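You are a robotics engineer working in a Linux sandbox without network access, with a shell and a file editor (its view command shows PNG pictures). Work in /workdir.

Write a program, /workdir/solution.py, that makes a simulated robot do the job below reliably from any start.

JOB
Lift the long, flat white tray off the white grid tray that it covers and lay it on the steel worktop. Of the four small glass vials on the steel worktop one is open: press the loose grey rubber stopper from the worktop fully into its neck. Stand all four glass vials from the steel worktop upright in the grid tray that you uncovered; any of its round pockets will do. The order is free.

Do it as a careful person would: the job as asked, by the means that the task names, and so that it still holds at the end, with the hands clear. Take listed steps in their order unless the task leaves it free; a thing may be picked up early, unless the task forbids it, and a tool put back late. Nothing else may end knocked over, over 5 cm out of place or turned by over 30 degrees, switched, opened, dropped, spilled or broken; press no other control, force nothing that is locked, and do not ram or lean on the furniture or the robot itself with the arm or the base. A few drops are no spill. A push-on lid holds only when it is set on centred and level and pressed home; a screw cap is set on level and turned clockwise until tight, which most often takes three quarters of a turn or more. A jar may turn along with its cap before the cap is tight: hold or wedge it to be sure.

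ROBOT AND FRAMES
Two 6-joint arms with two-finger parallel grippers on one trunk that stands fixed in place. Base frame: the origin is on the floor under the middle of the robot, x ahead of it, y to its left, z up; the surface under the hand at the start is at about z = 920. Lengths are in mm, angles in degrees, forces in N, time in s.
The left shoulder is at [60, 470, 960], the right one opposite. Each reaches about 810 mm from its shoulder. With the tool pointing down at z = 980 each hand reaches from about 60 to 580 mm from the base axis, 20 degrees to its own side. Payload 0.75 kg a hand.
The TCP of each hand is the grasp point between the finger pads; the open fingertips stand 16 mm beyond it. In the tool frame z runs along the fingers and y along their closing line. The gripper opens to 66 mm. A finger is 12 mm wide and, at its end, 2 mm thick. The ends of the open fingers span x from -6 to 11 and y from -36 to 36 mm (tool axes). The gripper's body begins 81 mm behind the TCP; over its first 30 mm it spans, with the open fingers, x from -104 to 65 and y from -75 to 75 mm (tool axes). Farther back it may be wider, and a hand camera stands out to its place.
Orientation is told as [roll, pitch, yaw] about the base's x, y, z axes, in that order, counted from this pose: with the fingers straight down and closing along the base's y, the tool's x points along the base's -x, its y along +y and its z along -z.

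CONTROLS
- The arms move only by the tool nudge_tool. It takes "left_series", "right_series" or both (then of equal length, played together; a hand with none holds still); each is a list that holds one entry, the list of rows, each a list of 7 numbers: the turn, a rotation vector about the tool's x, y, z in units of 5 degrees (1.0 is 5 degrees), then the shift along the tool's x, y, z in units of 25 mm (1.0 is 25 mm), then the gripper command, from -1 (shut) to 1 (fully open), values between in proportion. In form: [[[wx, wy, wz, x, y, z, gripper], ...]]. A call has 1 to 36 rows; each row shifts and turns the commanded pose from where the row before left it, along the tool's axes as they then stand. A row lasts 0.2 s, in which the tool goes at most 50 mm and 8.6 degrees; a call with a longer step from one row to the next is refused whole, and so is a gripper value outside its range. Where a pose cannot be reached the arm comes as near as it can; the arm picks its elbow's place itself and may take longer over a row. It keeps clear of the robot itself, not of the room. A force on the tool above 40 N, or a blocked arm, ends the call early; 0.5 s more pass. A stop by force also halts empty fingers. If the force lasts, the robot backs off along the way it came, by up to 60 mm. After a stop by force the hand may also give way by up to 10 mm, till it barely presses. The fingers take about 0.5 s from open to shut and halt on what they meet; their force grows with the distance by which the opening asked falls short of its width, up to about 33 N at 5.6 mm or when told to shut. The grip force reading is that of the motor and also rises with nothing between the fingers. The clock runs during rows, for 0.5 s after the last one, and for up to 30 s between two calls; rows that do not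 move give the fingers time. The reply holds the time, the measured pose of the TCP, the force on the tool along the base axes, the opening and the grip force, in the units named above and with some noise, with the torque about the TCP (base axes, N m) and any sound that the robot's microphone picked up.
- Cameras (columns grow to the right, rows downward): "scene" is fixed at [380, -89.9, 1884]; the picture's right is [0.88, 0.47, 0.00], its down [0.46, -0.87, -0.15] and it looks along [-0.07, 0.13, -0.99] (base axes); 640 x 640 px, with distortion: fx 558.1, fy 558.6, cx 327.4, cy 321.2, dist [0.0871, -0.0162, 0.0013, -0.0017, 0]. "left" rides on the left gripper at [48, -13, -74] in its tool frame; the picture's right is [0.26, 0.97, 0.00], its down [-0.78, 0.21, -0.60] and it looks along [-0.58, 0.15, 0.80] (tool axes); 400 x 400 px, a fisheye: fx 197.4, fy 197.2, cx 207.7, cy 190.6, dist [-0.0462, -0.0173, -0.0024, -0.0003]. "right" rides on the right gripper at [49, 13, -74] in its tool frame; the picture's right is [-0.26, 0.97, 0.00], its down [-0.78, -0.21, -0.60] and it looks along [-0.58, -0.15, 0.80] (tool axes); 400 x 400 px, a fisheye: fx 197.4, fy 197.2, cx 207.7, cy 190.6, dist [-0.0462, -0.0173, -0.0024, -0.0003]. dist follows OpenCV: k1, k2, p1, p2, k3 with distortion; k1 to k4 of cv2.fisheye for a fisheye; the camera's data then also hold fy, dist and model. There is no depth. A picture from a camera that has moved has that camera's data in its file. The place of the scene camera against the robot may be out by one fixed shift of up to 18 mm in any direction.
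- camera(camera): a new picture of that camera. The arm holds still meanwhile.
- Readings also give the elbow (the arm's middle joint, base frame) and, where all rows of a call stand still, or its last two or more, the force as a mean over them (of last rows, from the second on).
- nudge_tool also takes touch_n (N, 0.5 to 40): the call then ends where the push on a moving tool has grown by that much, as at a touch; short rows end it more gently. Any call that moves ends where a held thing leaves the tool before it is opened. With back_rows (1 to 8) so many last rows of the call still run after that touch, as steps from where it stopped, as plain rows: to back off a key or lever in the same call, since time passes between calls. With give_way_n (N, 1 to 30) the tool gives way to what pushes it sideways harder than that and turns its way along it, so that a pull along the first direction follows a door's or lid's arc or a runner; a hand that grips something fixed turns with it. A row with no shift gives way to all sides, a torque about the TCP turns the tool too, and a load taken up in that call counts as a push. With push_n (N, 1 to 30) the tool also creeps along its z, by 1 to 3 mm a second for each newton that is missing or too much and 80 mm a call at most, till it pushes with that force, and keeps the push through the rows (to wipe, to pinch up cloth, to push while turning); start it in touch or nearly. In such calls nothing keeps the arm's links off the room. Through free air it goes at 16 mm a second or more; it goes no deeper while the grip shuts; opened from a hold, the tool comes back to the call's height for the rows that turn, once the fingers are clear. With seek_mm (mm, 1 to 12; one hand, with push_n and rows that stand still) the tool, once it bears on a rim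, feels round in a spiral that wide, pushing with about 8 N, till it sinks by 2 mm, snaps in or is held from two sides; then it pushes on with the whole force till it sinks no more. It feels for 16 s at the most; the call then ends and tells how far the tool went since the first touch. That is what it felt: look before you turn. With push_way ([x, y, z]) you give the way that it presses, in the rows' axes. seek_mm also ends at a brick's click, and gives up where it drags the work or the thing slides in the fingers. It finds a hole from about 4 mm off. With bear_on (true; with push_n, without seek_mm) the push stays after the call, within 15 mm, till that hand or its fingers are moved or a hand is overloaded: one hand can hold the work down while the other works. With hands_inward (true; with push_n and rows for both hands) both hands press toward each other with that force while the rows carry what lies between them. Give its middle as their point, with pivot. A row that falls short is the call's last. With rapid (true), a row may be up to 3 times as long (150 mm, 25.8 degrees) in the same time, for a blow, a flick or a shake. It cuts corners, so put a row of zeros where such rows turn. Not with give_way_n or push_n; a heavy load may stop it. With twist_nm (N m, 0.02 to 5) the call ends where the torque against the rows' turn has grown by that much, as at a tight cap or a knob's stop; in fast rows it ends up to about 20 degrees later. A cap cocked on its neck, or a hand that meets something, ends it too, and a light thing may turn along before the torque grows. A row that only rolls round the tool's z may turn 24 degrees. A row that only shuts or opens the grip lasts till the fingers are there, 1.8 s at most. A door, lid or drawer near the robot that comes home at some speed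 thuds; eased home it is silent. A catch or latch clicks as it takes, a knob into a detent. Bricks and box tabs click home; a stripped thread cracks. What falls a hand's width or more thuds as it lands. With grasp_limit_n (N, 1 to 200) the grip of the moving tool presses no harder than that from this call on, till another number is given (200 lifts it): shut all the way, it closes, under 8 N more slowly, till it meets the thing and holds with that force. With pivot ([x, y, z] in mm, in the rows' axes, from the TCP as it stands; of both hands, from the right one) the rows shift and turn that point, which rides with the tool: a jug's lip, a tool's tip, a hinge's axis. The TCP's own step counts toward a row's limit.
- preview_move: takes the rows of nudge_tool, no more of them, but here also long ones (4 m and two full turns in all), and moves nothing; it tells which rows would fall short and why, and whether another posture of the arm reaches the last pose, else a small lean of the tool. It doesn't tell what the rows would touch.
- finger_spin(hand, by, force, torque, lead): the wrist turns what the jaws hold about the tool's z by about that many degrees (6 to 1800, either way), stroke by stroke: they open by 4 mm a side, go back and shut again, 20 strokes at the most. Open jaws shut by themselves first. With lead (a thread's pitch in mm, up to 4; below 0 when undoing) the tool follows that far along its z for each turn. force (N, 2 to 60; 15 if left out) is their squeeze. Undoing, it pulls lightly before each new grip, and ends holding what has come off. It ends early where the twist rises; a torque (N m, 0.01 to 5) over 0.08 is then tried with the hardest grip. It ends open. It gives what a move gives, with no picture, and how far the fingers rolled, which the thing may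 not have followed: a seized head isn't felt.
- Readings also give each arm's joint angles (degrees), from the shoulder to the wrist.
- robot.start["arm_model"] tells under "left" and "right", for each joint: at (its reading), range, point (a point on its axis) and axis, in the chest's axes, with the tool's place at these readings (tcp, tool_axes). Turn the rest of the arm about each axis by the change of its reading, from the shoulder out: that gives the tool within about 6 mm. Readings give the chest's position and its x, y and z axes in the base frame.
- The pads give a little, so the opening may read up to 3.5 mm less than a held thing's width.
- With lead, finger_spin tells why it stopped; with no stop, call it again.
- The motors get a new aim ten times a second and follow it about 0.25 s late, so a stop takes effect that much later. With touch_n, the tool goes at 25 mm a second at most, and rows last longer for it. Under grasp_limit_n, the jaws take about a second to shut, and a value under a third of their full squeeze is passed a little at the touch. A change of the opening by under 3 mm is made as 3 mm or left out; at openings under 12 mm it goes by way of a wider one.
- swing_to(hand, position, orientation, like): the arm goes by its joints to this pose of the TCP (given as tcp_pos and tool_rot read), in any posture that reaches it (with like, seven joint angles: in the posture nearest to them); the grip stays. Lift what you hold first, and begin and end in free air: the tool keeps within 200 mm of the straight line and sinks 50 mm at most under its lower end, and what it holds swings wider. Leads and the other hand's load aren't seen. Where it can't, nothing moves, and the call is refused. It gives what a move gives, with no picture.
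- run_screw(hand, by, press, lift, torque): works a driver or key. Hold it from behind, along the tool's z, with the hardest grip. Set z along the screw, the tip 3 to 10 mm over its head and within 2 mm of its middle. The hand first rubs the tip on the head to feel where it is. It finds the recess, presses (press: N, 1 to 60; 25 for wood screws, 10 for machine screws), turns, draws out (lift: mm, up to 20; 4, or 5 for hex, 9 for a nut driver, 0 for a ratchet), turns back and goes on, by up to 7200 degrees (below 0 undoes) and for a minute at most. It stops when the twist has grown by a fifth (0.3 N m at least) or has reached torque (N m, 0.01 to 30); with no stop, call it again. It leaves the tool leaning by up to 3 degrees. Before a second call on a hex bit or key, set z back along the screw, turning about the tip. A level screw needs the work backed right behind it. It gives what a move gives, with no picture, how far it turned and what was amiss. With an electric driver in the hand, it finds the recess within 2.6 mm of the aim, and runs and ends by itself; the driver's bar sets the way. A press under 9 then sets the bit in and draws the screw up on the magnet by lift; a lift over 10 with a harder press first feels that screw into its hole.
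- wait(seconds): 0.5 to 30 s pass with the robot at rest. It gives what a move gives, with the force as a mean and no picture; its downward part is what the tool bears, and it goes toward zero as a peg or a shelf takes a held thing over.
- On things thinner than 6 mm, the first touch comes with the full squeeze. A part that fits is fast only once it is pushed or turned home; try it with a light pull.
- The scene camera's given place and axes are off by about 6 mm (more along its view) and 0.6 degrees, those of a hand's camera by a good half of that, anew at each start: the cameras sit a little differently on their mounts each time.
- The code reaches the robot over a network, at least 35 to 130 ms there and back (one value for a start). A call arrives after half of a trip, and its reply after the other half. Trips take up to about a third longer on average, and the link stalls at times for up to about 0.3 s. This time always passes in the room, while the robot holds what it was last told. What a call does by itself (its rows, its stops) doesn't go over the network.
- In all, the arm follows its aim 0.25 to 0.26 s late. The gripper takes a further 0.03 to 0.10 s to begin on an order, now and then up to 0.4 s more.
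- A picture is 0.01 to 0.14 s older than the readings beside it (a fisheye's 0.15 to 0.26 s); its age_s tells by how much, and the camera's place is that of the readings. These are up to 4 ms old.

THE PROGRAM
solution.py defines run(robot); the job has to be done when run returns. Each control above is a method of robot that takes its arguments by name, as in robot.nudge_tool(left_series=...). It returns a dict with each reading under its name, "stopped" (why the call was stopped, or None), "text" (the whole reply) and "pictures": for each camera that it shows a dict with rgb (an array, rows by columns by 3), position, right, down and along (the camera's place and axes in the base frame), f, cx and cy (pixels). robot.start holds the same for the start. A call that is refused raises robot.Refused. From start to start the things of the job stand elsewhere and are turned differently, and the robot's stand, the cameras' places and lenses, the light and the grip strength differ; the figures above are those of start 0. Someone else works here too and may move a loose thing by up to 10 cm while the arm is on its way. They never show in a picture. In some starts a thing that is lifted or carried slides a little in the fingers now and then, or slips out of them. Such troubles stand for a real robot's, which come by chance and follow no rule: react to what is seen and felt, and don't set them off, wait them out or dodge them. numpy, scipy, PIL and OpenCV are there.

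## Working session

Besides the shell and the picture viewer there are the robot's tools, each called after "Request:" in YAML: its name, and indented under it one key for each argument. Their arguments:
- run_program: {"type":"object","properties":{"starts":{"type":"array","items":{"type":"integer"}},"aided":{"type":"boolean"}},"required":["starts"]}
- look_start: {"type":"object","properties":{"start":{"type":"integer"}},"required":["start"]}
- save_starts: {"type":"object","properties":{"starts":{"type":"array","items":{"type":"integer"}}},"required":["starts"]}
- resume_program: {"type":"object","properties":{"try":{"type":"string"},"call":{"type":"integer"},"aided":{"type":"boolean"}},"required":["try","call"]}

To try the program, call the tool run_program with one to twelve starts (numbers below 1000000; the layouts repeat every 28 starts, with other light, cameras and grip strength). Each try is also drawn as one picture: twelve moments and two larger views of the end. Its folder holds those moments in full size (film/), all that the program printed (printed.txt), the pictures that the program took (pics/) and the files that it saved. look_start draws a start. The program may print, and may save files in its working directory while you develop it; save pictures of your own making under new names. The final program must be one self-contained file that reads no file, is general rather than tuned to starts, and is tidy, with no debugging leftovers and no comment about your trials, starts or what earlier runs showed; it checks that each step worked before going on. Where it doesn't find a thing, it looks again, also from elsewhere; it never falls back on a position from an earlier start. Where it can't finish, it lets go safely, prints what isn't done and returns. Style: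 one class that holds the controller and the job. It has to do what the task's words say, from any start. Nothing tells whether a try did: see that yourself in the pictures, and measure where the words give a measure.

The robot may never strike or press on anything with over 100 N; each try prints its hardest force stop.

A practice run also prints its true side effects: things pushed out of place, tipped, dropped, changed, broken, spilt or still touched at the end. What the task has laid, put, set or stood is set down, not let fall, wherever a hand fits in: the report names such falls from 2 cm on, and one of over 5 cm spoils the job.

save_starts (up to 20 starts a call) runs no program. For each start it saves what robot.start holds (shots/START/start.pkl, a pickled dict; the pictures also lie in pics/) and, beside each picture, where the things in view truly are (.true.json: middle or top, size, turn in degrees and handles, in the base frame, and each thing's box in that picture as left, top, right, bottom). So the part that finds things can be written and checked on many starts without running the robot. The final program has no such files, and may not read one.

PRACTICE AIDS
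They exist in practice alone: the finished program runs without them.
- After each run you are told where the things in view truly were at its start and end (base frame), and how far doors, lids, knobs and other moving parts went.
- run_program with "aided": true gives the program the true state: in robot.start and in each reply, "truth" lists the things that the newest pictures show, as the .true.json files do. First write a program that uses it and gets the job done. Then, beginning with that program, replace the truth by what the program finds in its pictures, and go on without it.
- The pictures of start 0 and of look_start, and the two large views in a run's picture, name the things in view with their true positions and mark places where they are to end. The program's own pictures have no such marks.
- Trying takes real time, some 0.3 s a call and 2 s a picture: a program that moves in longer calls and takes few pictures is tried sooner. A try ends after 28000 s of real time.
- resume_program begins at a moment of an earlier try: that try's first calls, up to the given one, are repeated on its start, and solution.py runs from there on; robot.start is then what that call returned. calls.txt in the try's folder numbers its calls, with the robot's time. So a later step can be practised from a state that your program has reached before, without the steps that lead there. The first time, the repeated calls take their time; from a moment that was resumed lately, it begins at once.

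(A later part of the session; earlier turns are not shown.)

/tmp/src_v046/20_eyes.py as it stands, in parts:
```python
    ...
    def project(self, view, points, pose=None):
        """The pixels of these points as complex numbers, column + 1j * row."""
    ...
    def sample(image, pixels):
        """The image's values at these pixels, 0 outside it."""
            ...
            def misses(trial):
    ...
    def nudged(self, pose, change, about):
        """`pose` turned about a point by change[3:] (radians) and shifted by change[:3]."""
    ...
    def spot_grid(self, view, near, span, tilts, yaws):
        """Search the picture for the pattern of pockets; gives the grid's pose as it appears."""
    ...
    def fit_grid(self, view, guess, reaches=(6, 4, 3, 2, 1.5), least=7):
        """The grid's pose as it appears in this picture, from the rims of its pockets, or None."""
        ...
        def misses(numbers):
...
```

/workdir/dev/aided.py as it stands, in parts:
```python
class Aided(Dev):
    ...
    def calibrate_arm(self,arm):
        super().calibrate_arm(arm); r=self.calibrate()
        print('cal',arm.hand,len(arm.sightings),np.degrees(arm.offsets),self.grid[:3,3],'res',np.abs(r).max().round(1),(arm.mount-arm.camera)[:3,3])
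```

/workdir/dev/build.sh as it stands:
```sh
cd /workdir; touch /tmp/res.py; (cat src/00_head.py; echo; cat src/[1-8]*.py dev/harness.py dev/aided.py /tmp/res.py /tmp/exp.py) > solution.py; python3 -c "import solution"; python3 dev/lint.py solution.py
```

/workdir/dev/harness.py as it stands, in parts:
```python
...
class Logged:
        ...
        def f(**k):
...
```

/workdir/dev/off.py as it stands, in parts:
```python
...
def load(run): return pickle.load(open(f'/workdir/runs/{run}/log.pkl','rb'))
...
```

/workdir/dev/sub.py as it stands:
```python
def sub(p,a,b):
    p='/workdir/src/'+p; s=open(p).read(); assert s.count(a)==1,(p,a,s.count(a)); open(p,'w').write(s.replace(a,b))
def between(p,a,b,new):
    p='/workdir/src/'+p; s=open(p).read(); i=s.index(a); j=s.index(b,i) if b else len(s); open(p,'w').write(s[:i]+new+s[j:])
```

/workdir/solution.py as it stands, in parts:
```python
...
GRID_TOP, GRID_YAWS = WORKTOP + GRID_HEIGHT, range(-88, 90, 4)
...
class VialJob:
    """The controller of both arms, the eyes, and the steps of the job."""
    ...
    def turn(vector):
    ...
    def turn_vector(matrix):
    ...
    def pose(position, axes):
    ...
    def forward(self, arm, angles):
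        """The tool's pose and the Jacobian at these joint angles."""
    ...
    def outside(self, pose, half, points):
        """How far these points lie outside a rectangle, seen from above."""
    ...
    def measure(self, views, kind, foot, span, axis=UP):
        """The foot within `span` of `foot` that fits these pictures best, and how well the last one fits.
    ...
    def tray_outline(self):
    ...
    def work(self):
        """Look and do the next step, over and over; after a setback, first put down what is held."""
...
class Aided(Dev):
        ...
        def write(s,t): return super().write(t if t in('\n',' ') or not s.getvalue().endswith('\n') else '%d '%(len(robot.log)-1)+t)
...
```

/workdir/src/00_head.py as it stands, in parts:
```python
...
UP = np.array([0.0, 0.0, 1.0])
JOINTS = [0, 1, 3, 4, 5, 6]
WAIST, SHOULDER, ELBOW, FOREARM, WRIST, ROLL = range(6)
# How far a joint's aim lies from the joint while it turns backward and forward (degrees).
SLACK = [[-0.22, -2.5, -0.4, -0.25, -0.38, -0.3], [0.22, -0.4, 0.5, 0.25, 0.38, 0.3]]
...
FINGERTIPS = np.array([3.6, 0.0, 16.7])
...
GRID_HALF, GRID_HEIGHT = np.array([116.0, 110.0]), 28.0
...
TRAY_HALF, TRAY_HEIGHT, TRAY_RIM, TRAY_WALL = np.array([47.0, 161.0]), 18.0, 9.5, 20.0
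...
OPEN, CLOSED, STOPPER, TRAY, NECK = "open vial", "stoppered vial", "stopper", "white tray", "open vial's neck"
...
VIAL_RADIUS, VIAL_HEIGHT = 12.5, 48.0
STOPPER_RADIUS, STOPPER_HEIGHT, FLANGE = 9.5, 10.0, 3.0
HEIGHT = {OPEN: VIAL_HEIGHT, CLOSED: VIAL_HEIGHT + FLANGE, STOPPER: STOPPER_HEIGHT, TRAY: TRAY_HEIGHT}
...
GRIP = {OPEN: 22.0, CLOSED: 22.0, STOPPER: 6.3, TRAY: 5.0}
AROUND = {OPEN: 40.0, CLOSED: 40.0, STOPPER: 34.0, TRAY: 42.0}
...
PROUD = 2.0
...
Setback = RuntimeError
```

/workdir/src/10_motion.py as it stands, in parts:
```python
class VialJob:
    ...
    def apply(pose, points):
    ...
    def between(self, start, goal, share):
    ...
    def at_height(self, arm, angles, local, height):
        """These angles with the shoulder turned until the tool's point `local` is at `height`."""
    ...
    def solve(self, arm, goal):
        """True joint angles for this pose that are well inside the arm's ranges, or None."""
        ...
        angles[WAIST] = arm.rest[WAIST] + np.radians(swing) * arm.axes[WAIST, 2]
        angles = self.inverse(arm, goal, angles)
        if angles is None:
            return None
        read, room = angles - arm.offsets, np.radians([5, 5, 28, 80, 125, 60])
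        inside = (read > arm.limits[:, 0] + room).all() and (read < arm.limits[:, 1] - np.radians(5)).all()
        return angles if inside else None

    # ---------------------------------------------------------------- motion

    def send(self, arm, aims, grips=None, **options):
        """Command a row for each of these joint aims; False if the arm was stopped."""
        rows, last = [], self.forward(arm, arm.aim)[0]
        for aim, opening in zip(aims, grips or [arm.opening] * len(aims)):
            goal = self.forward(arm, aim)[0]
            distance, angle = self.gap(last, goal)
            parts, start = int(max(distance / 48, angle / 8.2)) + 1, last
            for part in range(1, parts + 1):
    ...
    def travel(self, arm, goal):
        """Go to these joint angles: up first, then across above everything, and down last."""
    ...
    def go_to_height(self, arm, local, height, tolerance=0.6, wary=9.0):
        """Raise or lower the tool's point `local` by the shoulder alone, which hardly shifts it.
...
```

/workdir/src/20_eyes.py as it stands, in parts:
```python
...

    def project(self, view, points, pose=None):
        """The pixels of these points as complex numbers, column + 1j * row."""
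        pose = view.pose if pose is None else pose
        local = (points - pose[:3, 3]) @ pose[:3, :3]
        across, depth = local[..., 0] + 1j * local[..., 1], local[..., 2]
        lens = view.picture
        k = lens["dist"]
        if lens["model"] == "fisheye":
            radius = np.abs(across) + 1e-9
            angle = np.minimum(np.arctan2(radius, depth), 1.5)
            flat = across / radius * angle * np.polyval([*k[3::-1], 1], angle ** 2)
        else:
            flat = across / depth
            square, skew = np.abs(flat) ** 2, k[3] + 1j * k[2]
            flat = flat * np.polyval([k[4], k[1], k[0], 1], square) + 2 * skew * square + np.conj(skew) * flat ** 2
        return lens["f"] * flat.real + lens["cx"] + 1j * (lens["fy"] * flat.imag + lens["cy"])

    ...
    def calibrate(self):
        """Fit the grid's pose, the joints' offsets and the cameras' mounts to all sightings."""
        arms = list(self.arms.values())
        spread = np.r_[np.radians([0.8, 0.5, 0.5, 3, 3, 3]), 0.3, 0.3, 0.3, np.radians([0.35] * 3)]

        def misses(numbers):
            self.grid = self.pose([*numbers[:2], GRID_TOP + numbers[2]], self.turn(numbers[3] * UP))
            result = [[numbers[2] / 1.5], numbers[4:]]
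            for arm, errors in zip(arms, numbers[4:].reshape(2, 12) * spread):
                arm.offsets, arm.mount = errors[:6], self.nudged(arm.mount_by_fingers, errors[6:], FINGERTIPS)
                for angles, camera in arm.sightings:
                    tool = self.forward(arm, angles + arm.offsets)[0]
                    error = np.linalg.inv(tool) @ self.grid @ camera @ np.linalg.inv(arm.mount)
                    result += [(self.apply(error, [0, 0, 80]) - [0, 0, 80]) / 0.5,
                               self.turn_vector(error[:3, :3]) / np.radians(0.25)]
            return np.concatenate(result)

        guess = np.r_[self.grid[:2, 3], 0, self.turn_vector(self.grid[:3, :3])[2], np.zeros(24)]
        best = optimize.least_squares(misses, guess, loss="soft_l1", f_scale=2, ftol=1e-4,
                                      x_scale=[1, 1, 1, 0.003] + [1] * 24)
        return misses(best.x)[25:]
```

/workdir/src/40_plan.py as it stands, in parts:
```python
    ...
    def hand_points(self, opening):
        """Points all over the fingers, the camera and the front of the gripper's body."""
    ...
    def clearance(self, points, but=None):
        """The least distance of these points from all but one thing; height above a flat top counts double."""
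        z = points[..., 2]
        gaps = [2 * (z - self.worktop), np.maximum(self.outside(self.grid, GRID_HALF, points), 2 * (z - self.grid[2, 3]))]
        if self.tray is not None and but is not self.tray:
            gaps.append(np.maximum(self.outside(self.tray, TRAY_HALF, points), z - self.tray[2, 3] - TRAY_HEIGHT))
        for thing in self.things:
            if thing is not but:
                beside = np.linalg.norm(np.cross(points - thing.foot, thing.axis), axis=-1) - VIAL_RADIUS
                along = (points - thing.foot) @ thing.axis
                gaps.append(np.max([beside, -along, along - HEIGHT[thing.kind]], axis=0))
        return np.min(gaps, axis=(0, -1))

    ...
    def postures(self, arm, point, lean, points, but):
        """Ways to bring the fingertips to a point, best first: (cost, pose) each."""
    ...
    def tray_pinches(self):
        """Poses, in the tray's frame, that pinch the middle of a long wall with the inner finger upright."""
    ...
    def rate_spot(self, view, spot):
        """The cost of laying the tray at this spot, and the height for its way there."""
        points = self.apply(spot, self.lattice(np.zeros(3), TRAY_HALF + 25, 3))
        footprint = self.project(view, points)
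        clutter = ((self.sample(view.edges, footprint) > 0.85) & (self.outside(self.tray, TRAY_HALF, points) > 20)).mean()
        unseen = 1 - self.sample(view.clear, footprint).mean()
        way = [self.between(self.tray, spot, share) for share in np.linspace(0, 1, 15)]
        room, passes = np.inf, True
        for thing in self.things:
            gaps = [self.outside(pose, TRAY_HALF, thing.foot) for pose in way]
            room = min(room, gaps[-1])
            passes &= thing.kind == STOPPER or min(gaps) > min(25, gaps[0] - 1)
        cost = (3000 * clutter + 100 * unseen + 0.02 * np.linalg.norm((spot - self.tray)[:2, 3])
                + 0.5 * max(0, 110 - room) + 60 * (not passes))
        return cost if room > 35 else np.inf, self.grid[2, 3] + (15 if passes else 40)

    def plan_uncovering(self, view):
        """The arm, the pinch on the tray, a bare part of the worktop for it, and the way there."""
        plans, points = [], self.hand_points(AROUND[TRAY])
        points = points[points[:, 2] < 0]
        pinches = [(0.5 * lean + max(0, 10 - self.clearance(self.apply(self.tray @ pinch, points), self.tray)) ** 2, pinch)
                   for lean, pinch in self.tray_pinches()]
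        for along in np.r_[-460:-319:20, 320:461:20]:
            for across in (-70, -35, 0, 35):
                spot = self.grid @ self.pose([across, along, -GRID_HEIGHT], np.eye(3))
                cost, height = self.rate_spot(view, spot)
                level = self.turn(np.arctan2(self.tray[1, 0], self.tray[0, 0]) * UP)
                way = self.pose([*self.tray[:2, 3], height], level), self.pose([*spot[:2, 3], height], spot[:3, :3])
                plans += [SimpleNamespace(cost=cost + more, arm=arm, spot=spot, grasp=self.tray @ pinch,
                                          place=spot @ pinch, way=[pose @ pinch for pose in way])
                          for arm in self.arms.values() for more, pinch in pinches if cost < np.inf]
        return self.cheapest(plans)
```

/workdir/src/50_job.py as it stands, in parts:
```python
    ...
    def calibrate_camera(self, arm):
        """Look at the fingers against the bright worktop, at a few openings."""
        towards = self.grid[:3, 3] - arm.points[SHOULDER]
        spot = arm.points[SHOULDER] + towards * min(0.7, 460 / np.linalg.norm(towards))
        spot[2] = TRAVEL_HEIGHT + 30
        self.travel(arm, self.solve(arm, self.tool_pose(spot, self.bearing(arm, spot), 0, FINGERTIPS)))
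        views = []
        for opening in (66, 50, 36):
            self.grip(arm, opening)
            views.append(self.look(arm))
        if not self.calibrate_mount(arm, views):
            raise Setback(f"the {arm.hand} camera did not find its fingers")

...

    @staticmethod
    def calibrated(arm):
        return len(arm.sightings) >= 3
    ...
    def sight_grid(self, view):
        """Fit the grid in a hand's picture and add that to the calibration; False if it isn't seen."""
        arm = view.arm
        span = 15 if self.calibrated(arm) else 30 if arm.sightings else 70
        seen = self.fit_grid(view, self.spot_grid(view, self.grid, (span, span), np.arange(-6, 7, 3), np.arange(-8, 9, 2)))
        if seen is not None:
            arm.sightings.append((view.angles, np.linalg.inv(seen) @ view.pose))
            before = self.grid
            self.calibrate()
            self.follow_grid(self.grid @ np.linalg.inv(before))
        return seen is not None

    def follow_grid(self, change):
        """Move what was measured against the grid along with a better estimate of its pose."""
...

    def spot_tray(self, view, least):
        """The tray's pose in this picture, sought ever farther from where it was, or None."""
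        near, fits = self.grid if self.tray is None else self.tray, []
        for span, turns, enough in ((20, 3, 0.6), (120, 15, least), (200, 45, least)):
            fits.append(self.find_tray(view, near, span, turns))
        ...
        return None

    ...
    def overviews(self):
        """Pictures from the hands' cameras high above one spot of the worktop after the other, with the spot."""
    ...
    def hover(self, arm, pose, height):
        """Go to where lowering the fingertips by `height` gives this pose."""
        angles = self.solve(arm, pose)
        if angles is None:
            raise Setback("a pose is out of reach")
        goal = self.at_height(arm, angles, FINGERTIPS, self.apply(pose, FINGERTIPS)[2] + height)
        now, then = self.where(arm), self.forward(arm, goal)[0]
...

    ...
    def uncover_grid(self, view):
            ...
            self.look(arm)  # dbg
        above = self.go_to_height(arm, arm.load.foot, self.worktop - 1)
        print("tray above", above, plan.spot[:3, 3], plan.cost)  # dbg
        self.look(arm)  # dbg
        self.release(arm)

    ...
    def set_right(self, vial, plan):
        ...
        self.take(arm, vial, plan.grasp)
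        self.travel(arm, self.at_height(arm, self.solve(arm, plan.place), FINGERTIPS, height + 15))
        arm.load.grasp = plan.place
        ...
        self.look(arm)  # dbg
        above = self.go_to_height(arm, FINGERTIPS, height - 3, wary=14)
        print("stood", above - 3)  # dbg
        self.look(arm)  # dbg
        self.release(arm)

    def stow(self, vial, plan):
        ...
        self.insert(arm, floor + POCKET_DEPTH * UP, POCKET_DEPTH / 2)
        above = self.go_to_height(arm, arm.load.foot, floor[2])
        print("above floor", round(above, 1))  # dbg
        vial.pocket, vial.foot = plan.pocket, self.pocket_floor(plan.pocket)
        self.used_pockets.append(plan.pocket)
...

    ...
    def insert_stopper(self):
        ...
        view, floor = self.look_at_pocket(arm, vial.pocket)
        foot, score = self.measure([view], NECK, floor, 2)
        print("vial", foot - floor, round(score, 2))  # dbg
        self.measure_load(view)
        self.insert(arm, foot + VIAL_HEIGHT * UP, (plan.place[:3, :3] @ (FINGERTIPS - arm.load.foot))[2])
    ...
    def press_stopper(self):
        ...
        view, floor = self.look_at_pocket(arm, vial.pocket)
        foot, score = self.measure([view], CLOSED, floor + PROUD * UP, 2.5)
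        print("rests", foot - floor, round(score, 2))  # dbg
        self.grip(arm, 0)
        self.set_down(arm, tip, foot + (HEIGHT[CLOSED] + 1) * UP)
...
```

```bash
cd /workdir; cat > src/90_run.py <<'EOF'


def run(robot):
    VialJob(robot).work()
EOF
cat > dev/final.sh <<'EOF'
cd /workdir; (cat src/00_head.py; echo; cat src/[1-9]*.py) | grep -v '# dbg$' | cat -s | python3 -c "
import sys,re
s=sys.stdin.read()
s=re.sub(r'\n\n(class |def )',r'\n\n\n\1',s)
sys.stdout.write(s)" > solution.py; python3 -c "import solution"; python3 dev/lint.py solution.py all; wc -l solution.py
EOF
sh dev/final.sh; which pyflakes flake8 pycodestyle pylint 2>/dev/null; awk 'length>120{print FILENAME": "FNR": "$0}' src/*.py | grep -v dbg
```

```text
unused ELBOW
unused FOREARM
unused ROLL
unused STOPPER_RADIUS
unused in project {'self'}
unused in uncover_grid {'above'}
unused in set_right {'above'}
unused in stow {'above'}
unused in insert_stopper {'score'}
unused in press_stopper {'score'}
long 829 122
long 883 121
long 982 122
long 998 123
long 1092 123
long 1121 134
1480 solution.py
src/40_plan.py: 15:         gaps = [2 * (z - self.worktop), np.maximum(self.outside(self.grid, GRID_HALF, points), 2 * (z - self.grid[2, 3]))]
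src/40_plan.py: 69:                     places = self.postures(arm, floor + GRIP[vial.kind] * UP, lean, points, vial) if nearest > 20 else []
src/40_plan.py: 168:         clutter = ((self.sample(view.edges, footprint) > 0.85) & (self.outside(self.tray, TRAY_HALF, points) > 20)).mean()
src/40_plan.py: 184:         pinches = [(0.5 * lean + max(0, 10 - self.clearance(self.apply(self.tray @ pinch, points), self.tray)) ** 2, pinch)
src/50_job.py: 84:         seen = self.fit_grid(view, self.spot_grid(view, self.grid, (span, span), np.arange(-6, 7, 3), np.arange(-8, 9, 2)))
src/50_job.py: 114:         if self.tray is None or self.sample(view.clear, self.project(view, self.apply(self.tray, self.tray_outline()))).mean() > 0.25:
```

```bash
cd /workdir; python3 - <<'EOF'
import glob,re,numpy as np
np.set_printoptions(precision=2,suppress=True,linewidth=200)
txt=[(f,open(f).read()) for f in sorted(glob.glob('runs/0[3-5]*/out.txt')) if f[5:8]>='036']
print(len(txt))
for name,pat in (('tray above',r'tray above (\S+)'),('above floor',r'above floor (\S+)'),('neck',r'\d vial \[.*\] (\S+)\n'),('rests',r'rests \[.*\] (\S+)\n'),('in hand',r'in hand \[.*\] (\S+)\n'),('capped',r'capped (\S+)')):
    v=np.sort([float(x) for f,t in txt for x in re.findall(pat,t)]); print(name,len(v),v[:6],np.median(v),v[-6:])
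import collections
c=collections.Counter(re.sub(r'^\d+ ','',l) for f,t in txt if f[5:8] in('036','037','047','053','054') for l in t.split('\n') if 'Setback' in l); print(c)
EOF
```

```text
59
tray above 56 [-1.02 -0.97 -0.68 -0.43 -0.06 -0.03] 0.5007481800176379 [1.99 2.22 2.36 3.01 4.08 4.99]
above floor 197 [-1.  -0.8 -0.7 -0.7 -0.7 -0.6] 0.4 [2.6 2.7 3.1 3.6 3.7 4.4]
neck 47 [0.34 0.38 0.44 0.45 0.46 0.48] 0.57 [0.67 0.68 0.7  0.71 0.72 0.74]
rests 47 [0.53 0.62 0.67 0.67 0.68 0.69] 0.76 [0.81 0.81 0.81 0.81 0.82 0.83]
in hand 47 [0.36 0.39 0.44 0.46 0.47 0.49] 0.55 [0.59 0.59 0.59 0.59 0.59 0.61]
capped 105 [0.26 0.26 0.28 0.28 0.3  0.3 ] 0.33 [0.39 0.39 0.39 0.39 0.39 0.39]
Counter({'Setback: the grid tray was not found': 26, 'Setback: the open vial is not where it was': 9, 'Setback: the stoppered vial is not where it was': 7, 'Setback: no loose stoppered vial was found': 7, 'Setback: neither arm has a free way to a vial': 6, 'Setback: no loose open vial was found': 5, 'Setback: the arm was stopped on its way': 2, 'Setback: the grid tray is not where it was': 1, 'Setback: neither arm can take the white tray to a bare place': 1})
```

```bash
cd /workdir; cat > /tmp/a.py <<'EOF'
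exec(open('/workdir/dev/sub.py').read())
sub('00_head.py','''JOINTS = [0, 1, 3, 4, 5, 6]
WAIST, SHOULDER, ELBOW, FOREARM, WRIST, ROLL = range(6)
''','''# The readings of the six joints that move, and the places of three of them among the six.
JOINTS = [0, 1, 3, 4, 5, 6]
WAIST, SHOULDER, WRIST = 0, 1, 4
''')
sub('00_head.py','STOPPER_RADIUS, STOPPER_HEIGHT, FLANGE = 9.5, 10.0, 3.0','STOPPER_HEIGHT, FLANGE = 10.0, 3.0')
sub('20_eyes.py','    def project(self, view','    @staticmethod\n    def project(view')
sub('40_plan.py','''        z = points[..., 2]
        gaps = [2 * (z - self.worktop), np.maximum(self.outside(self.grid, GRID_HALF, points), 2 * (z - self.grid[2, 3]))]
''','''        z = points[..., 2]
        gaps = [2 * (z - self.worktop),
                np.maximum(self.outside(self.grid, GRID_HALF, points), 2 * (z - self.grid[2, 3]))]
''')
sub('40_plan.py','''                    places = self.postures(arm, floor + GRIP[vial.kind] * UP, lean, points, vial) if nearest > 20 else []
                    if places:
''','''                    places = self.postures(arm, floor + GRIP[vial.kind] * UP, lean, points, vial)
                    if places and nearest > 20:
''')
sub('40_plan.py','''        footprint = self.project(view, points)
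        clutter = ((self.sample(view.edges, footprint) > 0.85) & (self.outside(self.tray, TRAY_HALF, points) > 20)).mean()
''','''        footprint, away = self.project(view, points), self.outside(self.tray, TRAY_HALF, points) > 20
        clutter = ((self.sample(view.edges, footprint) > 0.85) & away).mean()
''')
sub('40_plan.py','''        plans, points = [], self.hand_points(AROUND[TRAY])
        points = points[points[:, 2] < 0]
        pinches = [(0.5 * lean + max(0, 10 - self.clearance(self.apply(self.tray @ pinch, points), self.tray)) ** 2, pinch)
                   for lean, pinch in self.tray_pinches()]
''','''        plans, pinches, points = [], [], self.hand_points(AROUND[TRAY])
        for lean, pinch in self.tray_pinches():
            room = self.clearance(self.apply(self.tray @ pinch, points[points[:, 2] < 0]), self.tray)
            pinches.append((0.5 * lean + max(0, 10 - room) ** 2, pinch))
''')
sub('50_job.py','''        seen = self.fit_grid(view, self.spot_grid(view, self.grid, (span, span), np.arange(-6, 7, 3), np.arange(-8, 9, 2)))
''','''        seen = self.fit_grid(view, self.spot_grid(view, self.grid, (span, span), range(-6, 7, 3), range(-8, 9, 2)))
''')
sub('50_job.py','''        """Fit the grid in a hand's picture and add that to the calibration; False if it isn't seen."""''','''        """Fit the grid in a hand's picture and add that to the calibration."""''')
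sub('50_job.py','''            self.follow_grid(self.grid @ np.linalg.inv(before))
        return seen is not None
''','''            self.follow_grid(self.grid @ np.linalg.inv(before))
''')
between('50_job.py','        if self.tray is None or self.sample(','    def spot_tray','''        if self.tray is not None:
            outline = self.project(view, self.apply(self.tray, self.tray_outline()))
            if self.sample(view.clear, outline).mean() < 0.25:
                return
        for picture, _ in chain([(view, None)], self.overviews()):
            tray = self.spot_tray(picture, 0.45)
            if tray is not None:
                self.tray = tray
                return
        raise Setback("the white tray was not found")

''')
sub('50_job.py','''        above = self.go_to_height(arm, arm.load.foot, self.worktop - 1)
        print("tray above", above, plan.spot[:3, 3], plan.cost)  # dbg
''','''        if self.go_to_height(arm, arm.load.foot, self.worktop - 1) > 8:
            raise Setback("the white tray came down on something")
''')
sub('50_job.py','''        above = self.go_to_height(arm, FINGERTIPS, height - 3, wary=14)
        print("stood", above - 3)  # dbg
''','''        self.go_to_height(arm, FINGERTIPS, height - 3, wary=14)
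''')
sub('50_job.py','''        above = self.go_to_height(arm, arm.load.foot, floor[2])
        print("above floor", round(above, 1))  # dbg
''','''        self.go_to_height(arm, arm.load.foot, floor[2])
''')
sub('50_job.py','''        foot, score = self.measure([view], NECK, floor, 2)
        print("vial", foot - floor, round(score, 2))  # dbg
''','''        foot, _ = self.measure([view], NECK, floor, 2)
        print("vial", foot - floor, round(_, 2))  # dbg
''')
sub('50_job.py','''        foot, score = self.measure([view], CLOSED, floor + PROUD * UP, 2.5)
        print("rests", foot - floor, round(score, 2))  # dbg
''','''        foot, _ = self.measure([view], CLOSED, floor + PROUD * UP, 2.5)
        print("rests", foot - floor, round(_, 2))  # dbg
''')
sub('10_motion.py','''    # ---------------------------------------------------------------- motion
''','''    def reach(self, arm, goal):
        """True joint angles for a pose that has to be reached."""
        angles = self.solve(arm, goal)
        if angles is None:
            raise Setback("a pose is out of reach")
        return angles

    # ---------------------------------------------------------------- motion
''')
sub('10_motion.py','self.travel(arm, self.solve(arm,','self.travel(arm, self.reach(arm,')
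sub('50_job.py','self.travel(arm, self.solve(arm,','self.travel(arm, self.reach(arm,')
sub('50_job.py','self.at_height(arm, self.solve(arm, plan.place)','self.at_height(arm, self.reach(arm, plan.place)')
sub('50_job.py','''        angles = self.solve(arm, pose)
        if angles is None:
            raise Setback("a pose is out of reach")
        goal = self.at_height(arm, angles, FINGERTIPS''','''        goal = self.at_height(arm, self.reach(arm, pose), FINGERTIPS''')
sub('20_eyes.py','''        return misses(best.x)[25:]
''','''        misses(best.x)
''')
EOF
python3 /tmp/a.py; sed -i 's/super().calibrate_arm(arm); r=self.calibrate()/super().calibrate_arm(arm); r=np.zeros(1)/' dev/aided.py; sh dev/final.sh; cp solution.py /tmp/final_v1.py; cp -r src /tmp/src_v055
```

```text
1490 solution.py
```

```bash
cd /workdir; cat > /tmp/a.py <<'EOF'
exec(open('/workdir/dev/sub.py').read())
between('20_eyes.py','        def misses(numbers):\n            self.grid',None,'''        def adopt(numbers):
            self.grid = self.pose([*numbers[:2], GRID_TOP + numbers[2]], self.turn(numbers[3] * UP))
            for arm, errors in zip(arms, numbers[4:].reshape(2, 12) * spread):
                arm.offsets, arm.mount = errors[:6], self.nudged(arm.mount_by_fingers, errors[6:], FINGERTIPS)

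        def misses(numbers):
            adopt(numbers)
            result = [[numbers[2] / 1.5], numbers[4:]]
            for arm in arms:
                for angles, camera in arm.sightings:
                    tool = self.forward(arm, angles + arm.offsets)[0]
                    error = np.linalg.inv(tool) @ self.grid @ camera @ np.linalg.inv(arm.mount)
                    result += [(self.apply(error, [0, 0, 80]) - [0, 0, 80]) / 0.5,
                               self.turn_vector(error[:3, :3]) / np.radians(0.25)]
            return np.concatenate(result)

        guess = np.r_[self.grid[:2, 3], 0, self.turn_vector(self.grid[:3, :3])[2], np.zeros(24)]
        adopt(optimize.least_squares(misses, guess, loss="soft_l1", f_scale=2, ftol=1e-4,
                                     x_scale=[1, 1, 1, 0.003] + [1] * 24).x)
''')
EOF
python3 /tmp/a.py; sh dev/final.sh; cp solution.py /tmp/final_v1.py; rm -rf /tmp/src_v055; cp -r src /tmp/src_v055; grep -n -e 'print' -e dbg solution.py
```

```text
1493 solution.py
994:        footprint, away = self.project(view, points), self.outside(self.tray, TRAY_HALF, points) > 20
995:        clutter = ((self.sample(view.edges, footprint) > 0.85) & away).mean()
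996:        unseen = 1 - self.sample(view.clear, footprint).mean()
1484:                print("Setback:", setback)
1489:            print("Not done:", text)
```

Request:
run_program:
  starts: [1008,1009,1010,1011,1012,1013,1014,1015,1016,1017,1018,1019]

```text
start 1008: the program ran to its end; ended at 576 s after 343 calls; force stops 0; side effects: none; picture: runs/055_start1008/film.png
truly, at the start (base frame, mm): flat white tray middle [430.0, 50.0, 957.0], turned -90.0 degrees; steel worktop top [426.0, 197.0, 920.0], turned -90.0 degrees; glass vial middle [328.0, -199.0, 944.0], turned 172.0 degrees; side grid tray middle [430.0, 50.0, 934.0], turned -90.0 degrees; stoppered vial middle [530.0, 250.0, 944.0], turned -90.0 degrees; stoppered vial middle [520.0, -150.0, 944.0], turned -90.0 degrees; stoppered vial middle [360.0, -250.0, 944.0], turned -90.0 degrees; rubber stopper middle [360.0, -250.0, 966.0], turned -90.0 degrees; rubber stopper middle [330.0, -150.0, 925.0], turned -90.0 degrees; rubber stopper middle [520.0, -150.0, 966.0], turned -90.0 degrees; rubber stopper middle [530.0, 250.0, 966.0], turned -90.0 degrees
truly, at the end (base frame, mm): flat white tray middle [362.0, 370.0, 929.0], turned -90.0 degrees; steel worktop top [426.0, 197.0, 920.0], turned -90.0 degrees; glass vial middle [358.0, -31.0, 956.0], turned 153.0 degrees; side grid tray middle [430.0, 50.0, 934.0], turned -90.0 degrees; stoppered vial middle [466.0, 131.0, 956.0], turned -107.0 degrees; stoppered vial middle [430.0, -32.0, 956.0], turned -73.0 degrees; stoppered vial middle [502.0, -31.0, 956.0], turned -82.0 degrees; rubber stopper middle [358.0, -31.0, 978.0], turned -83.0 degrees; rubber stopper middle [466.0, 131.0, 978.0], turned -107.0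 degrees; rubber stopper middle [430.0, -32.0, 978.0], turned -73.0 degrees; rubber stopper middle [502.0, -31.0, 978.0], turned -82.0 degrees
truly, parts that move: lane stop peg slides from 0 (shut) to 25 (open) mm: 0 at the start, 0 to 0 on the way, 0 at the end; infeed switch turns from 0 (shut) to 60 (open) degrees: 0 at the start, 0 to 0 on the way, 0 at the end; main switch turns from 0 (shut) to 60 (open) degrees: 60 at the start, 60 to 60 on the way, 60 at the end

start 1009: the program ran to its end; ended at 532 s after 306 calls; force stops 0; side effects: none; picture: runs/055_start1009/film.png
truly, at the start (base frame, mm): flat white tray middle [430.0, 50.0, 957.0], turned -90.0 degrees; steel worktop top [427.0, 197.0, 920.0], turned -90.0 degrees; glass vial middle [434.0, -293.0, 944.0], turned 72.0 degrees; side grid tray middle [430.0, 50.0, 934.0], turned -90.0 degrees; stoppered vial middle [530.0, 250.0, 944.0], turned -90.0 degrees; stoppered vial middle [520.0, -150.0, 944.0], turned -90.0 degrees; stoppered vial middle [360.0, -250.0, 944.0], turned -90.0 degrees; rubber stopper middle [360.0, -250.0, 966.0], turned -90.0 degrees; rubber stopper middle [330.0, -150.0, 925.0], turned -90.0 degrees; rubber stopper middle [520.0, -150.0, 966.0], turned -90.0 degrees; rubber stopper middle [530.0, 250.0, 966.0], turned -90.0 degrees
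truly, at the end (base frame, mm): flat white tray middle [359.0, 369.0, 929.0], turned -90.0 degrees; steel worktop top [427.0, 197.0, 920.0], turned -90.0 degrees; glass vial middle [358.0, -30.0, 956.0], turned 103.0 degrees; side grid tray middle [430.0, 50.0, 934.0], turned -90.0 degrees; stoppered vial middle [466.0, 132.0, 956.0], turned -107.0 degrees; stoppered vial middle [431.0, -30.0, 956.0], turned -74.0 degrees; stoppered vial middle [504.0, -31.0, 956.0], turned -81.0 degrees; rubber stopper middle [358.0, -30.0, 978.0], turned -83.0 degrees; rubber stopper middle [466.0, 132.0, 978.0], turned -107.0 degrees; rubber stopper middle [431.0, -30.0, 978.0], turned -74.0 degrees; rubber stopper middle [504.0, -31.0, 978.0], turned -81.0 degrees
truly, parts that move: lane stop peg slides from 0 (shut) to 25 (open) mm: 0 at the start, 0 to 0 on the way, 0 at the end; infeed switch turns from 0 (shut) to 60 (open) degrees: 0 at the start, 0 to 0 on the way, 0 at the end; main switch turns from 0 (shut) to 60 (open) degrees: 60 at the start, 60 to 60 on the way, 60 at the end; outfeed switch turns from 0 (shut) to 60 (open) degrees: 0 at the start, 0 to 0 on the way, 0 at the end

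start 1010: the program ran to its end; ended at 686 s after 311 calls; force stops 1, the hardest at 40 N; side effects: none; picture: runs/055_start1010/film.png
truly, at the start (base frame, mm): flat white tray middle [430.0, 50.0, 957.0], turned -90.0 degrees; steel worktop top [427.0, 197.0, 920.0], turned -90.0 degrees; glass vial middle [551.0, -247.0, 944.0], turned -180.0 degrees; side grid tray middle [430.0, 50.0, 934.0], turned -90.0 degrees; stoppered vial middle [530.0, 250.0, 944.0], turned -90.0 degrees; stoppered vial middle [520.0, -150.0, 944.0], turned -90.0 degrees; stoppered vial middle [360.0, -250.0, 944.0], turned -90.0 degrees; rubber stopper middle [360.0, -250.0, 966.0], turned -90.0 degrees; rubber stopper middle [330.0, -150.0, 925.0], turned -90.0 degrees; rubber stopper middle [520.0, -150.0, 966.0], turned -90.0 degrees; rubber stopper middle [530.0, 250.0, 966.0], turned -90.0 degrees
truly, at the end (base frame, mm): flat white tray middle [361.0, 371.0, 929.0], turned -90.0 degrees; steel worktop top [427.0, 197.0, 920.0], turned -90.0 degrees; glass vial middle [394.0, -31.0, 956.0], turned -108.0 degrees; side grid tray middle [430.0, 50.0, 934.0], turned -90.0 degrees; stoppered vial middle [466.0, 131.0, 956.0], turned -107.0 degrees; stoppered vial middle [466.0, -32.0, 956.0], turned -77.0 degrees; stoppered vial middle [358.0, -31.0, 956.0], turned -115.0 degrees; rubber stopper middle [358.0, -31.0, 978.0], turned -115.0 degrees; rubber stopper middle [394.0, -31.0, 978.0], turned -116.0 degrees; rubber stopper middle [466.0, 131.0, 978.0], turned -107.0 degrees; rubber stopper middle [466.0, -32.0, 978.0], turned -77.0 degrees
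truly, parts that move: lane stop peg slides from 0 (shut) to 25 (open) mm: 0 at the start, 0 to 0 on the way, 0 at the end; main switch turns from 0 (shut) to 60 (open) degrees: 60 at the start, 60 to 60 on the way, 60 at the end; infeed switch turns from 0 (shut) to 60 (open) degrees: 0 at the start, 0 to 0 on the way, 0 at the end
Setback: the open vial is not where it was

start 1011: the program ran to its end; ended at 535 s after 305 calls; force stops 1, the hardest at 40 N; side effects: none; picture: runs/055_start1011/film.png
truly, at the start (base frame, mm): flat white tray middle [430.0, 50.0, 957.0], turned -90.0 degrees; steel worktop top [426.0, 197.0, 920.0], turned -90.0 degrees; glass vial middle [440.0, -212.0, 944.0], turned 170.0 degrees; side grid tray middle [430.0, 50.0, 934.0], turned -90.0 degrees; stoppered vial middle [530.0, 250.0, 944.0], turned -90.0 degrees; stoppered vial middle [520.0, -150.0, 944.0], turned -90.0 degrees; stoppered vial middle [360.0, -250.0, 944.0], turned -90.0 degrees; rubber stopper middle [360.0, -250.0, 966.0], turned -90.0 degrees; rubber stopper middle [330.0, -150.0, 925.0], turned -90.0 degrees; rubber stopper middle [520.0, -150.0, 966.0], turned -90.0 degrees; rubber stopper middle [530.0, 250.0, 966.0], turned -90.0 degrees
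truly, at the end (base frame, mm): flat white tray middle [361.0, 371.0, 929.0], turned -90.0 degrees; steel worktop top [426.0, 197.0, 920.0], turned -90.0 degrees; glass vial middle [358.0, -31.0, 956.0], turned -168.0 degrees; side grid tray middle [430.0, 50.0, 934.0], turned -90.0 degrees; stoppered vial middle [430.0, 131.0, 956.0], turned -108.0 degrees; stoppered vial middle [430.0, -31.0, 956.0], turned -75.0 degrees; stoppered vial middle [503.0, -31.0, 956.0], turned -80.0 degrees; rubber stopper middle [358.0, -31.0, 978.0], turned -84.0 degrees; rubber stopper middle [430.0, 131.0, 978.0], turned -108.0 degrees; rubber stopper middle [430.0, -31.0, 978.0], turned -75.0 degrees
truly, parts that move: lane stop peg slides from 0 (shut) to 25 (open) mm: 0 at the start, 0 to 0 on the way, 0 at the end; infeed switch turns from 0 (shut) to 60 (open) degrees: 0 at the start, 0 to 0 on the way, 0 at the end; main switch turns from 0 (shut) to 60 (open) degrees: 60 at the start, 60 to 60 on the way, 60 at the end

start 1012: the program ran to its end; ended at 534 s after 313 calls; force stops 0; side effects: none; picture: runs/055_start1012/film.png
truly, at the start (base frame, mm): flat white tray middle [430.0, 50.0, 957.0], turned -90.0 degrees; steel worktop top [426.0, 197.0, 920.0], turned -90.0 degrees; glass vial middle [431.0, -272.0, 944.0], turned 147.0 degrees; side grid tray middle [430.0, 50.0, 934.0], turned -90.0 degrees; stoppered vial middle [530.0, 250.0, 944.0], turned -90.0 degrees; stoppered vial middle [520.0, -150.0, 944.0], turned -90.0 degrees; stoppered vial middle [360.0, -250.0, 944.0], turned -90.0 degrees; rubber stopper middle [360.0, -250.0, 966.0], turned -90.0 degrees; rubber stopper middle [330.0, -150.0, 925.0], turned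 -90.0 degrees; rubber stopper middle [520.0, -150.0, 966.0], turned -90.0 degrees; rubber stopper middle [530.0, 250.0, 966.0], turned -90.0 degrees
truly, at the end (base frame, mm): flat white tray middle [361.0, 371.0, 929.0], turned -91.0 degrees; steel worktop top [426.0, 197.0, 920.0], turned -90.0 degrees; glass vial middle [358.0, -30.0, 956.0], turned 172.0 degrees; side grid tray middle [430.0, 50.0, 934.0], turned -90.0 degrees; stoppered vial middle [429.0, 132.0, 956.0], turned -108.0 degrees; stoppered vial middle [430.0, -31.0, 956.0], turned -74.0 degrees; stoppered vial middle [503.0, -31.0, 956.0], turned -81.0 degrees; rubber stopper middle [358.0, -30.0, 978.0], turned -83.0 degrees; rubber stopper middle [429.0, 132.0, 978.0], turned -108.0 degrees; rubber stopper middle [430.0, -31.0, 978.0], turned -74.0 degrees; rubber stopper middle [503.0, -31.0, 978.0], turned -81.0 degrees
truly, parts that move: lane stop peg slides from 0 (shut) to 25 (open) mm: 0 at the start, 0 to 0 on the way, 0 at the end; infeed switch turns from 0 (shut) to 60 (open) degrees: 0 at the start, 0 to 0 on the way, 0 at the end

start 1013: the program ran to its end; ended at 503 s after 301 calls; force stops 0; side effects: none; picture: runs/055_start1013/film.png
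truly, at the start (base frame, mm): flat white tray middle [430.0, 50.0, 957.0], turned -90.0 degrees; steel worktop top [427.0, 197.0, 920.0], turned -90.0 degrees; glass vial middle [317.0, -113.0, 944.0], turned 100.0 degrees; side grid tray middle [430.0, 50.0, 934.0], turned -90.0 degrees; stoppered vial middle [530.0, 250.0, 944.0], turned -90.0 degrees; stoppered vial middle [520.0, -150.0, 944.0], turned -90.0 degrees; stoppered vial middle [360.0, -250.0, 944.0], turned -90.0 degrees; rubber stopper middle [330.0, -150.0, 925.0], turned -90.0 degrees; rubber stopper middle [360.0, -250.0, 966.0], turned -90.0 degrees; rubber stopper middle [520.0, -150.0, 966.0], turned -90.0 degrees; rubber stopper middle [530.0, 250.0, 966.0], turned -90.0 degrees
truly, at the end (base frame, mm): flat white tray middle [367.0, 369.0, 929.0], turned -90.0 degrees; steel worktop top [427.0, 197.0, 920.0], turned -90.0 degrees; glass vial middle [357.0, -31.0, 956.0], turned 101.0 degrees; side grid tray middle [430.0, 50.0, 934.0], turned -90.0 degrees; stoppered vial middle [429.0, 132.0, 956.0], turned -109.0 degrees; stoppered vial middle [429.0, -32.0, 956.0], turned -75.0 degrees; stoppered vial middle [502.0, -32.0, 956.0], turned -81.0 degrees; rubber stopper middle [357.0, -31.0, 978.0], turned -83.0 degrees; rubber stopper middle [429.0, 132.0, 978.0], turned -109.0 degrees; rubber stopper middle [429.0, -32.0, 978.0], turned -75.0 degrees; rubber stopper middle [502.0, -32.0, 978.0], turned -81.0 degrees
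truly, parts that move: lane stop peg slides from 0 (shut) to 25 (open) mm: 0 at the start, 0 to 0 on the way, 0 at the end

start 1014: the program ran to its end; ended at 507 s after 306 calls; force stops 1, the hardest at 40 N; side effects: none; picture: runs/055_start1014/film.png
truly, at the start (base frame, mm): flat white tray middle [430.0, 50.0, 957.0], turned -90.0 degrees; steel worktop top [427.0, 197.0, 920.0], turned -90.0 degrees; glass vial middle [367.0, -173.0, 944.0], turned 94.0 degrees; side grid tray middle [430.0, 50.0, 934.0], turned -90.0 degrees; stoppered vial middle [530.0, 250.0, 944.0], turned -90.0 degrees; stoppered vial middle [520.0, -150.0, 944.0], turned -90.0 degrees; stoppered vial middle [360.0, -250.0, 944.0], turned -90.0 degrees; rubber stopper middle [330.0, -150.0, 925.0], turned -90.0 degrees; rubber stopper middle [360.0, -250.0, 966.0], turned -90.0 degrees; rubber stopper middle [520.0, -150.0, 966.0], turned -90.0 degrees; rubber stopper middle [530.0, 250.0, 966.0], turned -90.0 degrees
truly, at the end (base frame, mm): flat white tray middle [365.0, 373.0, 929.0], turned -90.0 degrees; steel worktop top [427.0, 197.0, 920.0], turned -90.0 degrees; glass vial middle [357.0, -31.0, 956.0], turned 106.0 degrees; side grid tray middle [430.0, 50.0, 934.0], turned -90.0 degrees; stoppered vial middle [430.0, 130.0, 956.0], turned -108.0 degrees; stoppered vial middle [430.0, -32.0, 956.0], turned -74.0 degrees; stoppered vial middle [503.0, -32.0, 956.0], turned -82.0 degrees; rubber stopper middle [357.0, -31.0, 978.0], turned -83.0 degrees; rubber stopper middle [430.0, 130.0, 978.0], turned -108.0 degrees; rubber stopper middle [430.0, -32.0, 978.0], turned -74.0 degrees; rubber stopper middle [503.0, -32.0, 978.0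], turned -82.0 degrees
truly, parts that move: lane stop peg slides from 0 (shut) to 25 (open) mm: 0 at the start, 0 to 0 on the way, 0 at the end; infeed switch turns from 0 (shut) to 60 (open) degrees: 0 at the start, 0 to 0 on the way, 0 at the end; main switch turns from 0 (shut) to 60 (open) degrees: 60 at the start, 60 to 60 on the way, 60 at the end

start 1015: the program ran to its end; ended at 600 s after 313 calls; force stops 0; side effects: none; picture: runs/055_start1015/film.png
truly, at the start (base frame, mm): flat white tray middle [430.0, 50.0, 957.0], turned -90.0 degrees; steel worktop top [427.0, 197.0, 920.0], turned -90.0 degrees; glass vial middle [546.0, -258.0, 944.0], turned -87.0 degrees; side grid tray middle [430.0, 50.0, 934.0], turned -90.0 degrees; stoppered vial middle [530.0, 250.0, 944.0], turned -90.0 degrees; stoppered vial middle [520.0, -150.0, 944.0], turned -90.0 degrees; stoppered vial middle [360.0, -250.0, 944.0], turned -90.0 degrees; rubber stopper middle [330.0, -150.0, 925.0], turned -90.0 degrees; rubber stopper middle [360.0, -250.0, 966.0], turned -90.0 degrees; rubber stopper middle [520.0, -150.0, 966.0], turned -90.0 degrees; rubber stopper middle [530.0, 250.0, 966.0], turned -90.0 degrees
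truly, at the end (base frame, mm): flat white tray middle [362.0, 370.0, 929.0], turned -90.0 degrees; steel worktop top [427.0, 197.0, 920.0], turned -90.0 degrees; glass vial middle [358.0, -30.0, 956.0], turned -45.0 degrees; side grid tray middle [430.0, 50.0, 934.0], turned -90.0 degrees; stoppered vial middle [467.0, 130.0, 956.0], turned -105.0 degrees; stoppered vial middle [430.0, -31.0, 956.0], turned -74.0 degrees; stoppered vial middle [503.0, -32.0, 956.0], turned -82.0 degrees; rubber stopper middle [358.0, -30.0, 978.0], turned -84.0 degrees; rubber stopper middle [467.0, 130.0, 978.0], turned -105.0 degrees; rubber stopper middle [430.0, -31.0, 978.0], turned -74.0 degrees; rubber stopper middle [503.0, -32.0, 978.0], turned -82.0 degrees
truly, parts that move: lane stop peg slides from 0 (shut) to 25 (open) mm: 0 at the start, 0 to 0 on the way, 0 at the end; infeed switch turns from 0 (shut) to 60 (open) degrees: 0 at the start, 0 to 0 on the way, 0 at the end; main switch turns from 0 (shut) to 60 (open) degrees: 60 at the start, 60 to 60 on the way, 60 at the end
Setback: the open vial is not where it was

start 1016: the program ran to its end; ended at 601 s after 335 calls; force stops 0; side effects: none; picture: runs/055_start1016/film.png
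truly, at the start (base frame, mm): flat white tray middle [430.0, 150.0, 957.0], turned -90.0 degrees; steel worktop top [427.0, 297.0, 920.0], turned -90.0 degrees; glass vial middle [449.0, -41.0, 944.0], turned 58.0 degrees; side grid tray middle [430.0, 150.0, 934.0], turned -90.0 degrees; stoppered vial middle [530.0, 350.0, 944.0], turned -90.0 degrees; stoppered vial middle [520.0, -50.0, 944.0], turned -90.0 degrees; stoppered vial middle [360.0, -150.0, 944.0], turned -90.0 degrees; rubber stopper middle [360.0, -150.0, 966.0], turned -90.0 degrees; rubber stopper middle [330.0, -50.0, 925.0], turned -90.0 degrees; rubber stopper middle [520.0, -50.0, 966.0], turned -90.0 degrees; rubber stopper middle [530.0, 350.0, 966.0], turned -90.0 degrees
truly, at the end (base frame, mm): flat white tray middle [363.0, 530.0, 929.0], turned -90.0 degrees; steel worktop top [427.0, 297.0, 920.0], turned -90.0 degrees; glass vial middle [358.0, 68.0, 956.0], turned 72.0 degrees; side grid tray middle [430.0, 150.0, 934.0], turned -90.0 degrees; stoppered vial middle [504.0, 231.0, 956.0], turned -102.0 degrees; stoppered vial middle [430.0, 68.0, 956.0], turned -95.0 degrees; stoppered vial middle [504.0, 68.0, 956.0], turned -58.0 degrees; rubber stopper middle [358.0, 68.0, 978.0], turned -81.0 degrees; rubber stopper middle [430.0, 68.0, 978.0], turned -95.0 degrees; steel dish middle [330.0, -510.0, 929.0], turned -90.0 degrees; rubber stopper middle [504.0, 231.0, 978.0], turned -102.0 degrees; rubber stopper middle [504.0, 68.0, 978.0], turned -58.0 degrees
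truly, parts that move: lane stop peg slides from 0 (shut) to 25 (open) mm: 0 at the start, 0 to 0 on the way, 0 at the end; infeed switch turns from 0 (shut) to 60 (open) degrees: 0 at the start, 0 to 0 on the way, 0 at the end; main switch turns from 0 (shut) to 60 (open) degrees: 60 at the start, 60 to 60 on the way, 60 at the end

start 1017: the program ran to its end; ended at 541 s after 300 calls; force stops 1, the hardest at 40 N; side effects: none; picture: runs/055_start1017/film.png
truly, at the start (base frame, mm): flat white tray middle [430.0, 50.0, 957.0], turned -90.0 degrees; steel worktop top [426.0, 197.0, 920.0], turned -90.0 degrees; glass vial middle [503.0, -263.0, 944.0], turned -6.0 degrees; side grid tray middle [430.0, 50.0, 934.0], turned -90.0 degrees; stoppered vial middle [530.0, 250.0, 944.0], turned -90.0 degrees; stoppered vial middle [520.0, -150.0, 944.0], turned -90.0 degrees; stoppered vial middle [360.0, -250.0, 944.0], turned -90.0 degrees; rubber stopper middle [330.0, -150.0, 925.0], turned -90.0 degrees; rubber stopper middle [360.0, -250.0, 966.0], turned -90.0 degrees; rubber stopper middle [520.0, -150.0, 966.0], turned -90.0 degrees; rubber stopper middle [530.0, 250.0, 966.0], turned -90.0 degrees
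truly, at the end (base frame, mm): flat white tray middle [366.0, 369.0, 929.0], turned -90.0 degrees; steel worktop top [426.0, 197.0, 920.0], turned -90.0 degrees; glass vial middle [357.0, -30.0, 956.0], turned 26.0 degrees; side grid tray middle [430.0, 50.0, 934.0], turned -90.0 degrees; stoppered vial middle [429.0, 131.0, 956.0], turned -110.0 degrees; stoppered vial middle [429.0, -32.0, 956.0], turned -75.0 degrees; stoppered vial middle [503.0, -32.0, 956.0], turned -81.0 degrees; rubber stopper middle [357.0, -30.0, 978.0], turned -80.0 degrees; rubber stopper middle [429.0, 131.0, 978.0], turned -110.0 degrees; rubber stopper middle [429.0, -32.0, 978.0], turned -75.0 degrees
truly, parts that move: lane stop peg slides from 0 (shut) to 25 (open) mm: 0 at the start, 0 to 0 on the way, 0 at the end

start 1018: the program ran to its end; ended at 514 s after 299 calls; force stops 0; side effects: none; picture: runs/055_start1018/film.png
truly, at the start (base frame, mm): flat white tray middle [430.0, -50.0, 957.0], turned -90.0 degrees; steel worktop top [426.0, 97.0, 920.0], turned -90.0 degrees; glass vial middle [438.0, -255.0, 944.0], turned -97.0 degrees; side grid tray middle [430.0, -50.0, 934.0], turned -90.0 degrees; stoppered vial middle [530.0, 150.0, 944.0], turned -90.0 degrees; stoppered vial middle [520.0, -250.0, 944.0], turned -90.0 degrees; stoppered vial middle [360.0, -350.0, 944.0], turned -90.0 degrees; rubber stopper middle [360.0, -350.0, 966.0], turned -90.0 degrees; rubber stopper middle [330.0, -250.0, 925.0], turned -90.0 degrees; rubber stopper middle [520.0, -250.0, 966.0], turned -90.0 degrees; rubber stopper middle [530.0, 150.0, 966.0], turned -90.0 degrees
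truly, at the end (base frame, mm): flat white tray middle [359.0, 270.0, 929.0], turned -90.0 degrees; steel worktop top [426.0, 97.0, 920.0], turned -90.0 degrees; glass vial middle [429.0, -130.0, 956.0], turned -83.0 degrees; side grid tray middle [430.0, -50.0, 934.0], turned -90.0 degrees; stoppered vial middle [392.0, 31.0, 956.0], turned -109.0 degrees; stoppered vial middle [502.0, -132.0, 956.0], turned -76.0 degrees; stoppered vial middle [357.0, -132.0, 956.0], turned -63.0 degrees; rubber stopper middle [357.0, -132.0, 978.0], turned -63.0 degrees; rubber stopper middle [429.0, -130.0, 978.0], turned -88.0 degrees; rubber stopper middle [392.0, 31.0, 978.0], turned -109.0 degrees; rubber stopper middle [502.0, -132.0, 978.0], turned -76.0 degrees
truly, parts that move: lane stop peg slides from 0 (shut) to 25 (open) mm: 0 at the start, 0 to 0 on the way, 0 at the end; main switch turns from 0 (shut) to 60 (open) degrees: 60 at the start, 60 to 60 on the way, 60 at the end

start 1019: the program ran to its end; ended at 546 s after 324 calls; force stops 1, the hardest at 40 N; side effects: none; picture: runs/055_start1019/film.png
truly, at the start (base frame, mm): flat white tray middle [430.0, 50.0, 957.0], turned -90.0 degrees; steel worktop top [426.0, 197.0, 920.0], turned -90.0 degrees; glass vial middle [357.0, -295.0, 944.0], turned -12.0 degrees; side grid tray middle [430.0, 50.0, 934.0], turned -90.0 degrees; stoppered vial middle [530.0, 250.0, 944.0], turned -90.0 degrees; stoppered vial middle [520.0, -150.0, 944.0], turned -90.0 degrees; stoppered vial middle [360.0, -250.0, 944.0], turned -90.0 degrees; rubber stopper middle [360.0, -250.0, 966.0], turned -90.0 degrees; rubber stopper middle [330.0, -150.0, 925.0], turned -90.0 degrees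; rubber stopper middle [520.0, -150.0, 966.0], turned -90.0 degrees; rubber stopper middle [530.0, 250.0, 966.0], turned -90.0 degrees
truly, at the end (base frame, mm): flat white tray middle [363.0, 413.0, 929.0], turned -90.0 degrees; steel worktop top [426.0, 197.0, 920.0], turned -90.0 degrees; glass vial middle [358.0, -31.0, 956.0], turned -32.0 degrees; side grid tray middle [430.0, 50.0, 934.0], turned -90.0 degrees; stoppered vial middle [430.0, 132.0, 956.0], turned -108.0 degrees; stoppered vial middle [430.0, -32.0, 956.0], turned -74.0 degrees; stoppered vial middle [503.0, -31.0, 956.0], turned -81.0 degrees; rubber stopper middle [358.0, -31.0, 978.0], turned -83.0 degrees; rubber stopper middle [430.0, 132.0, 978.0], turned -108.0 degrees; rubber stopper middle [430.0, -32.0, 978.0], turned -74.0 degrees; rubber stopper middle [503.0, -31.0, 978.0], turned -81.0 degrees
truly, parts that move: lane stop peg slides from 0 (shut) to 25 (open) mm: 0 at the start, 0 to 0 on the way, 0 at the end; infeed switch turns from 0 (shut) to 60 (open) degrees: 0 at the start, 0 to 0 on the way, 0 at the end
```

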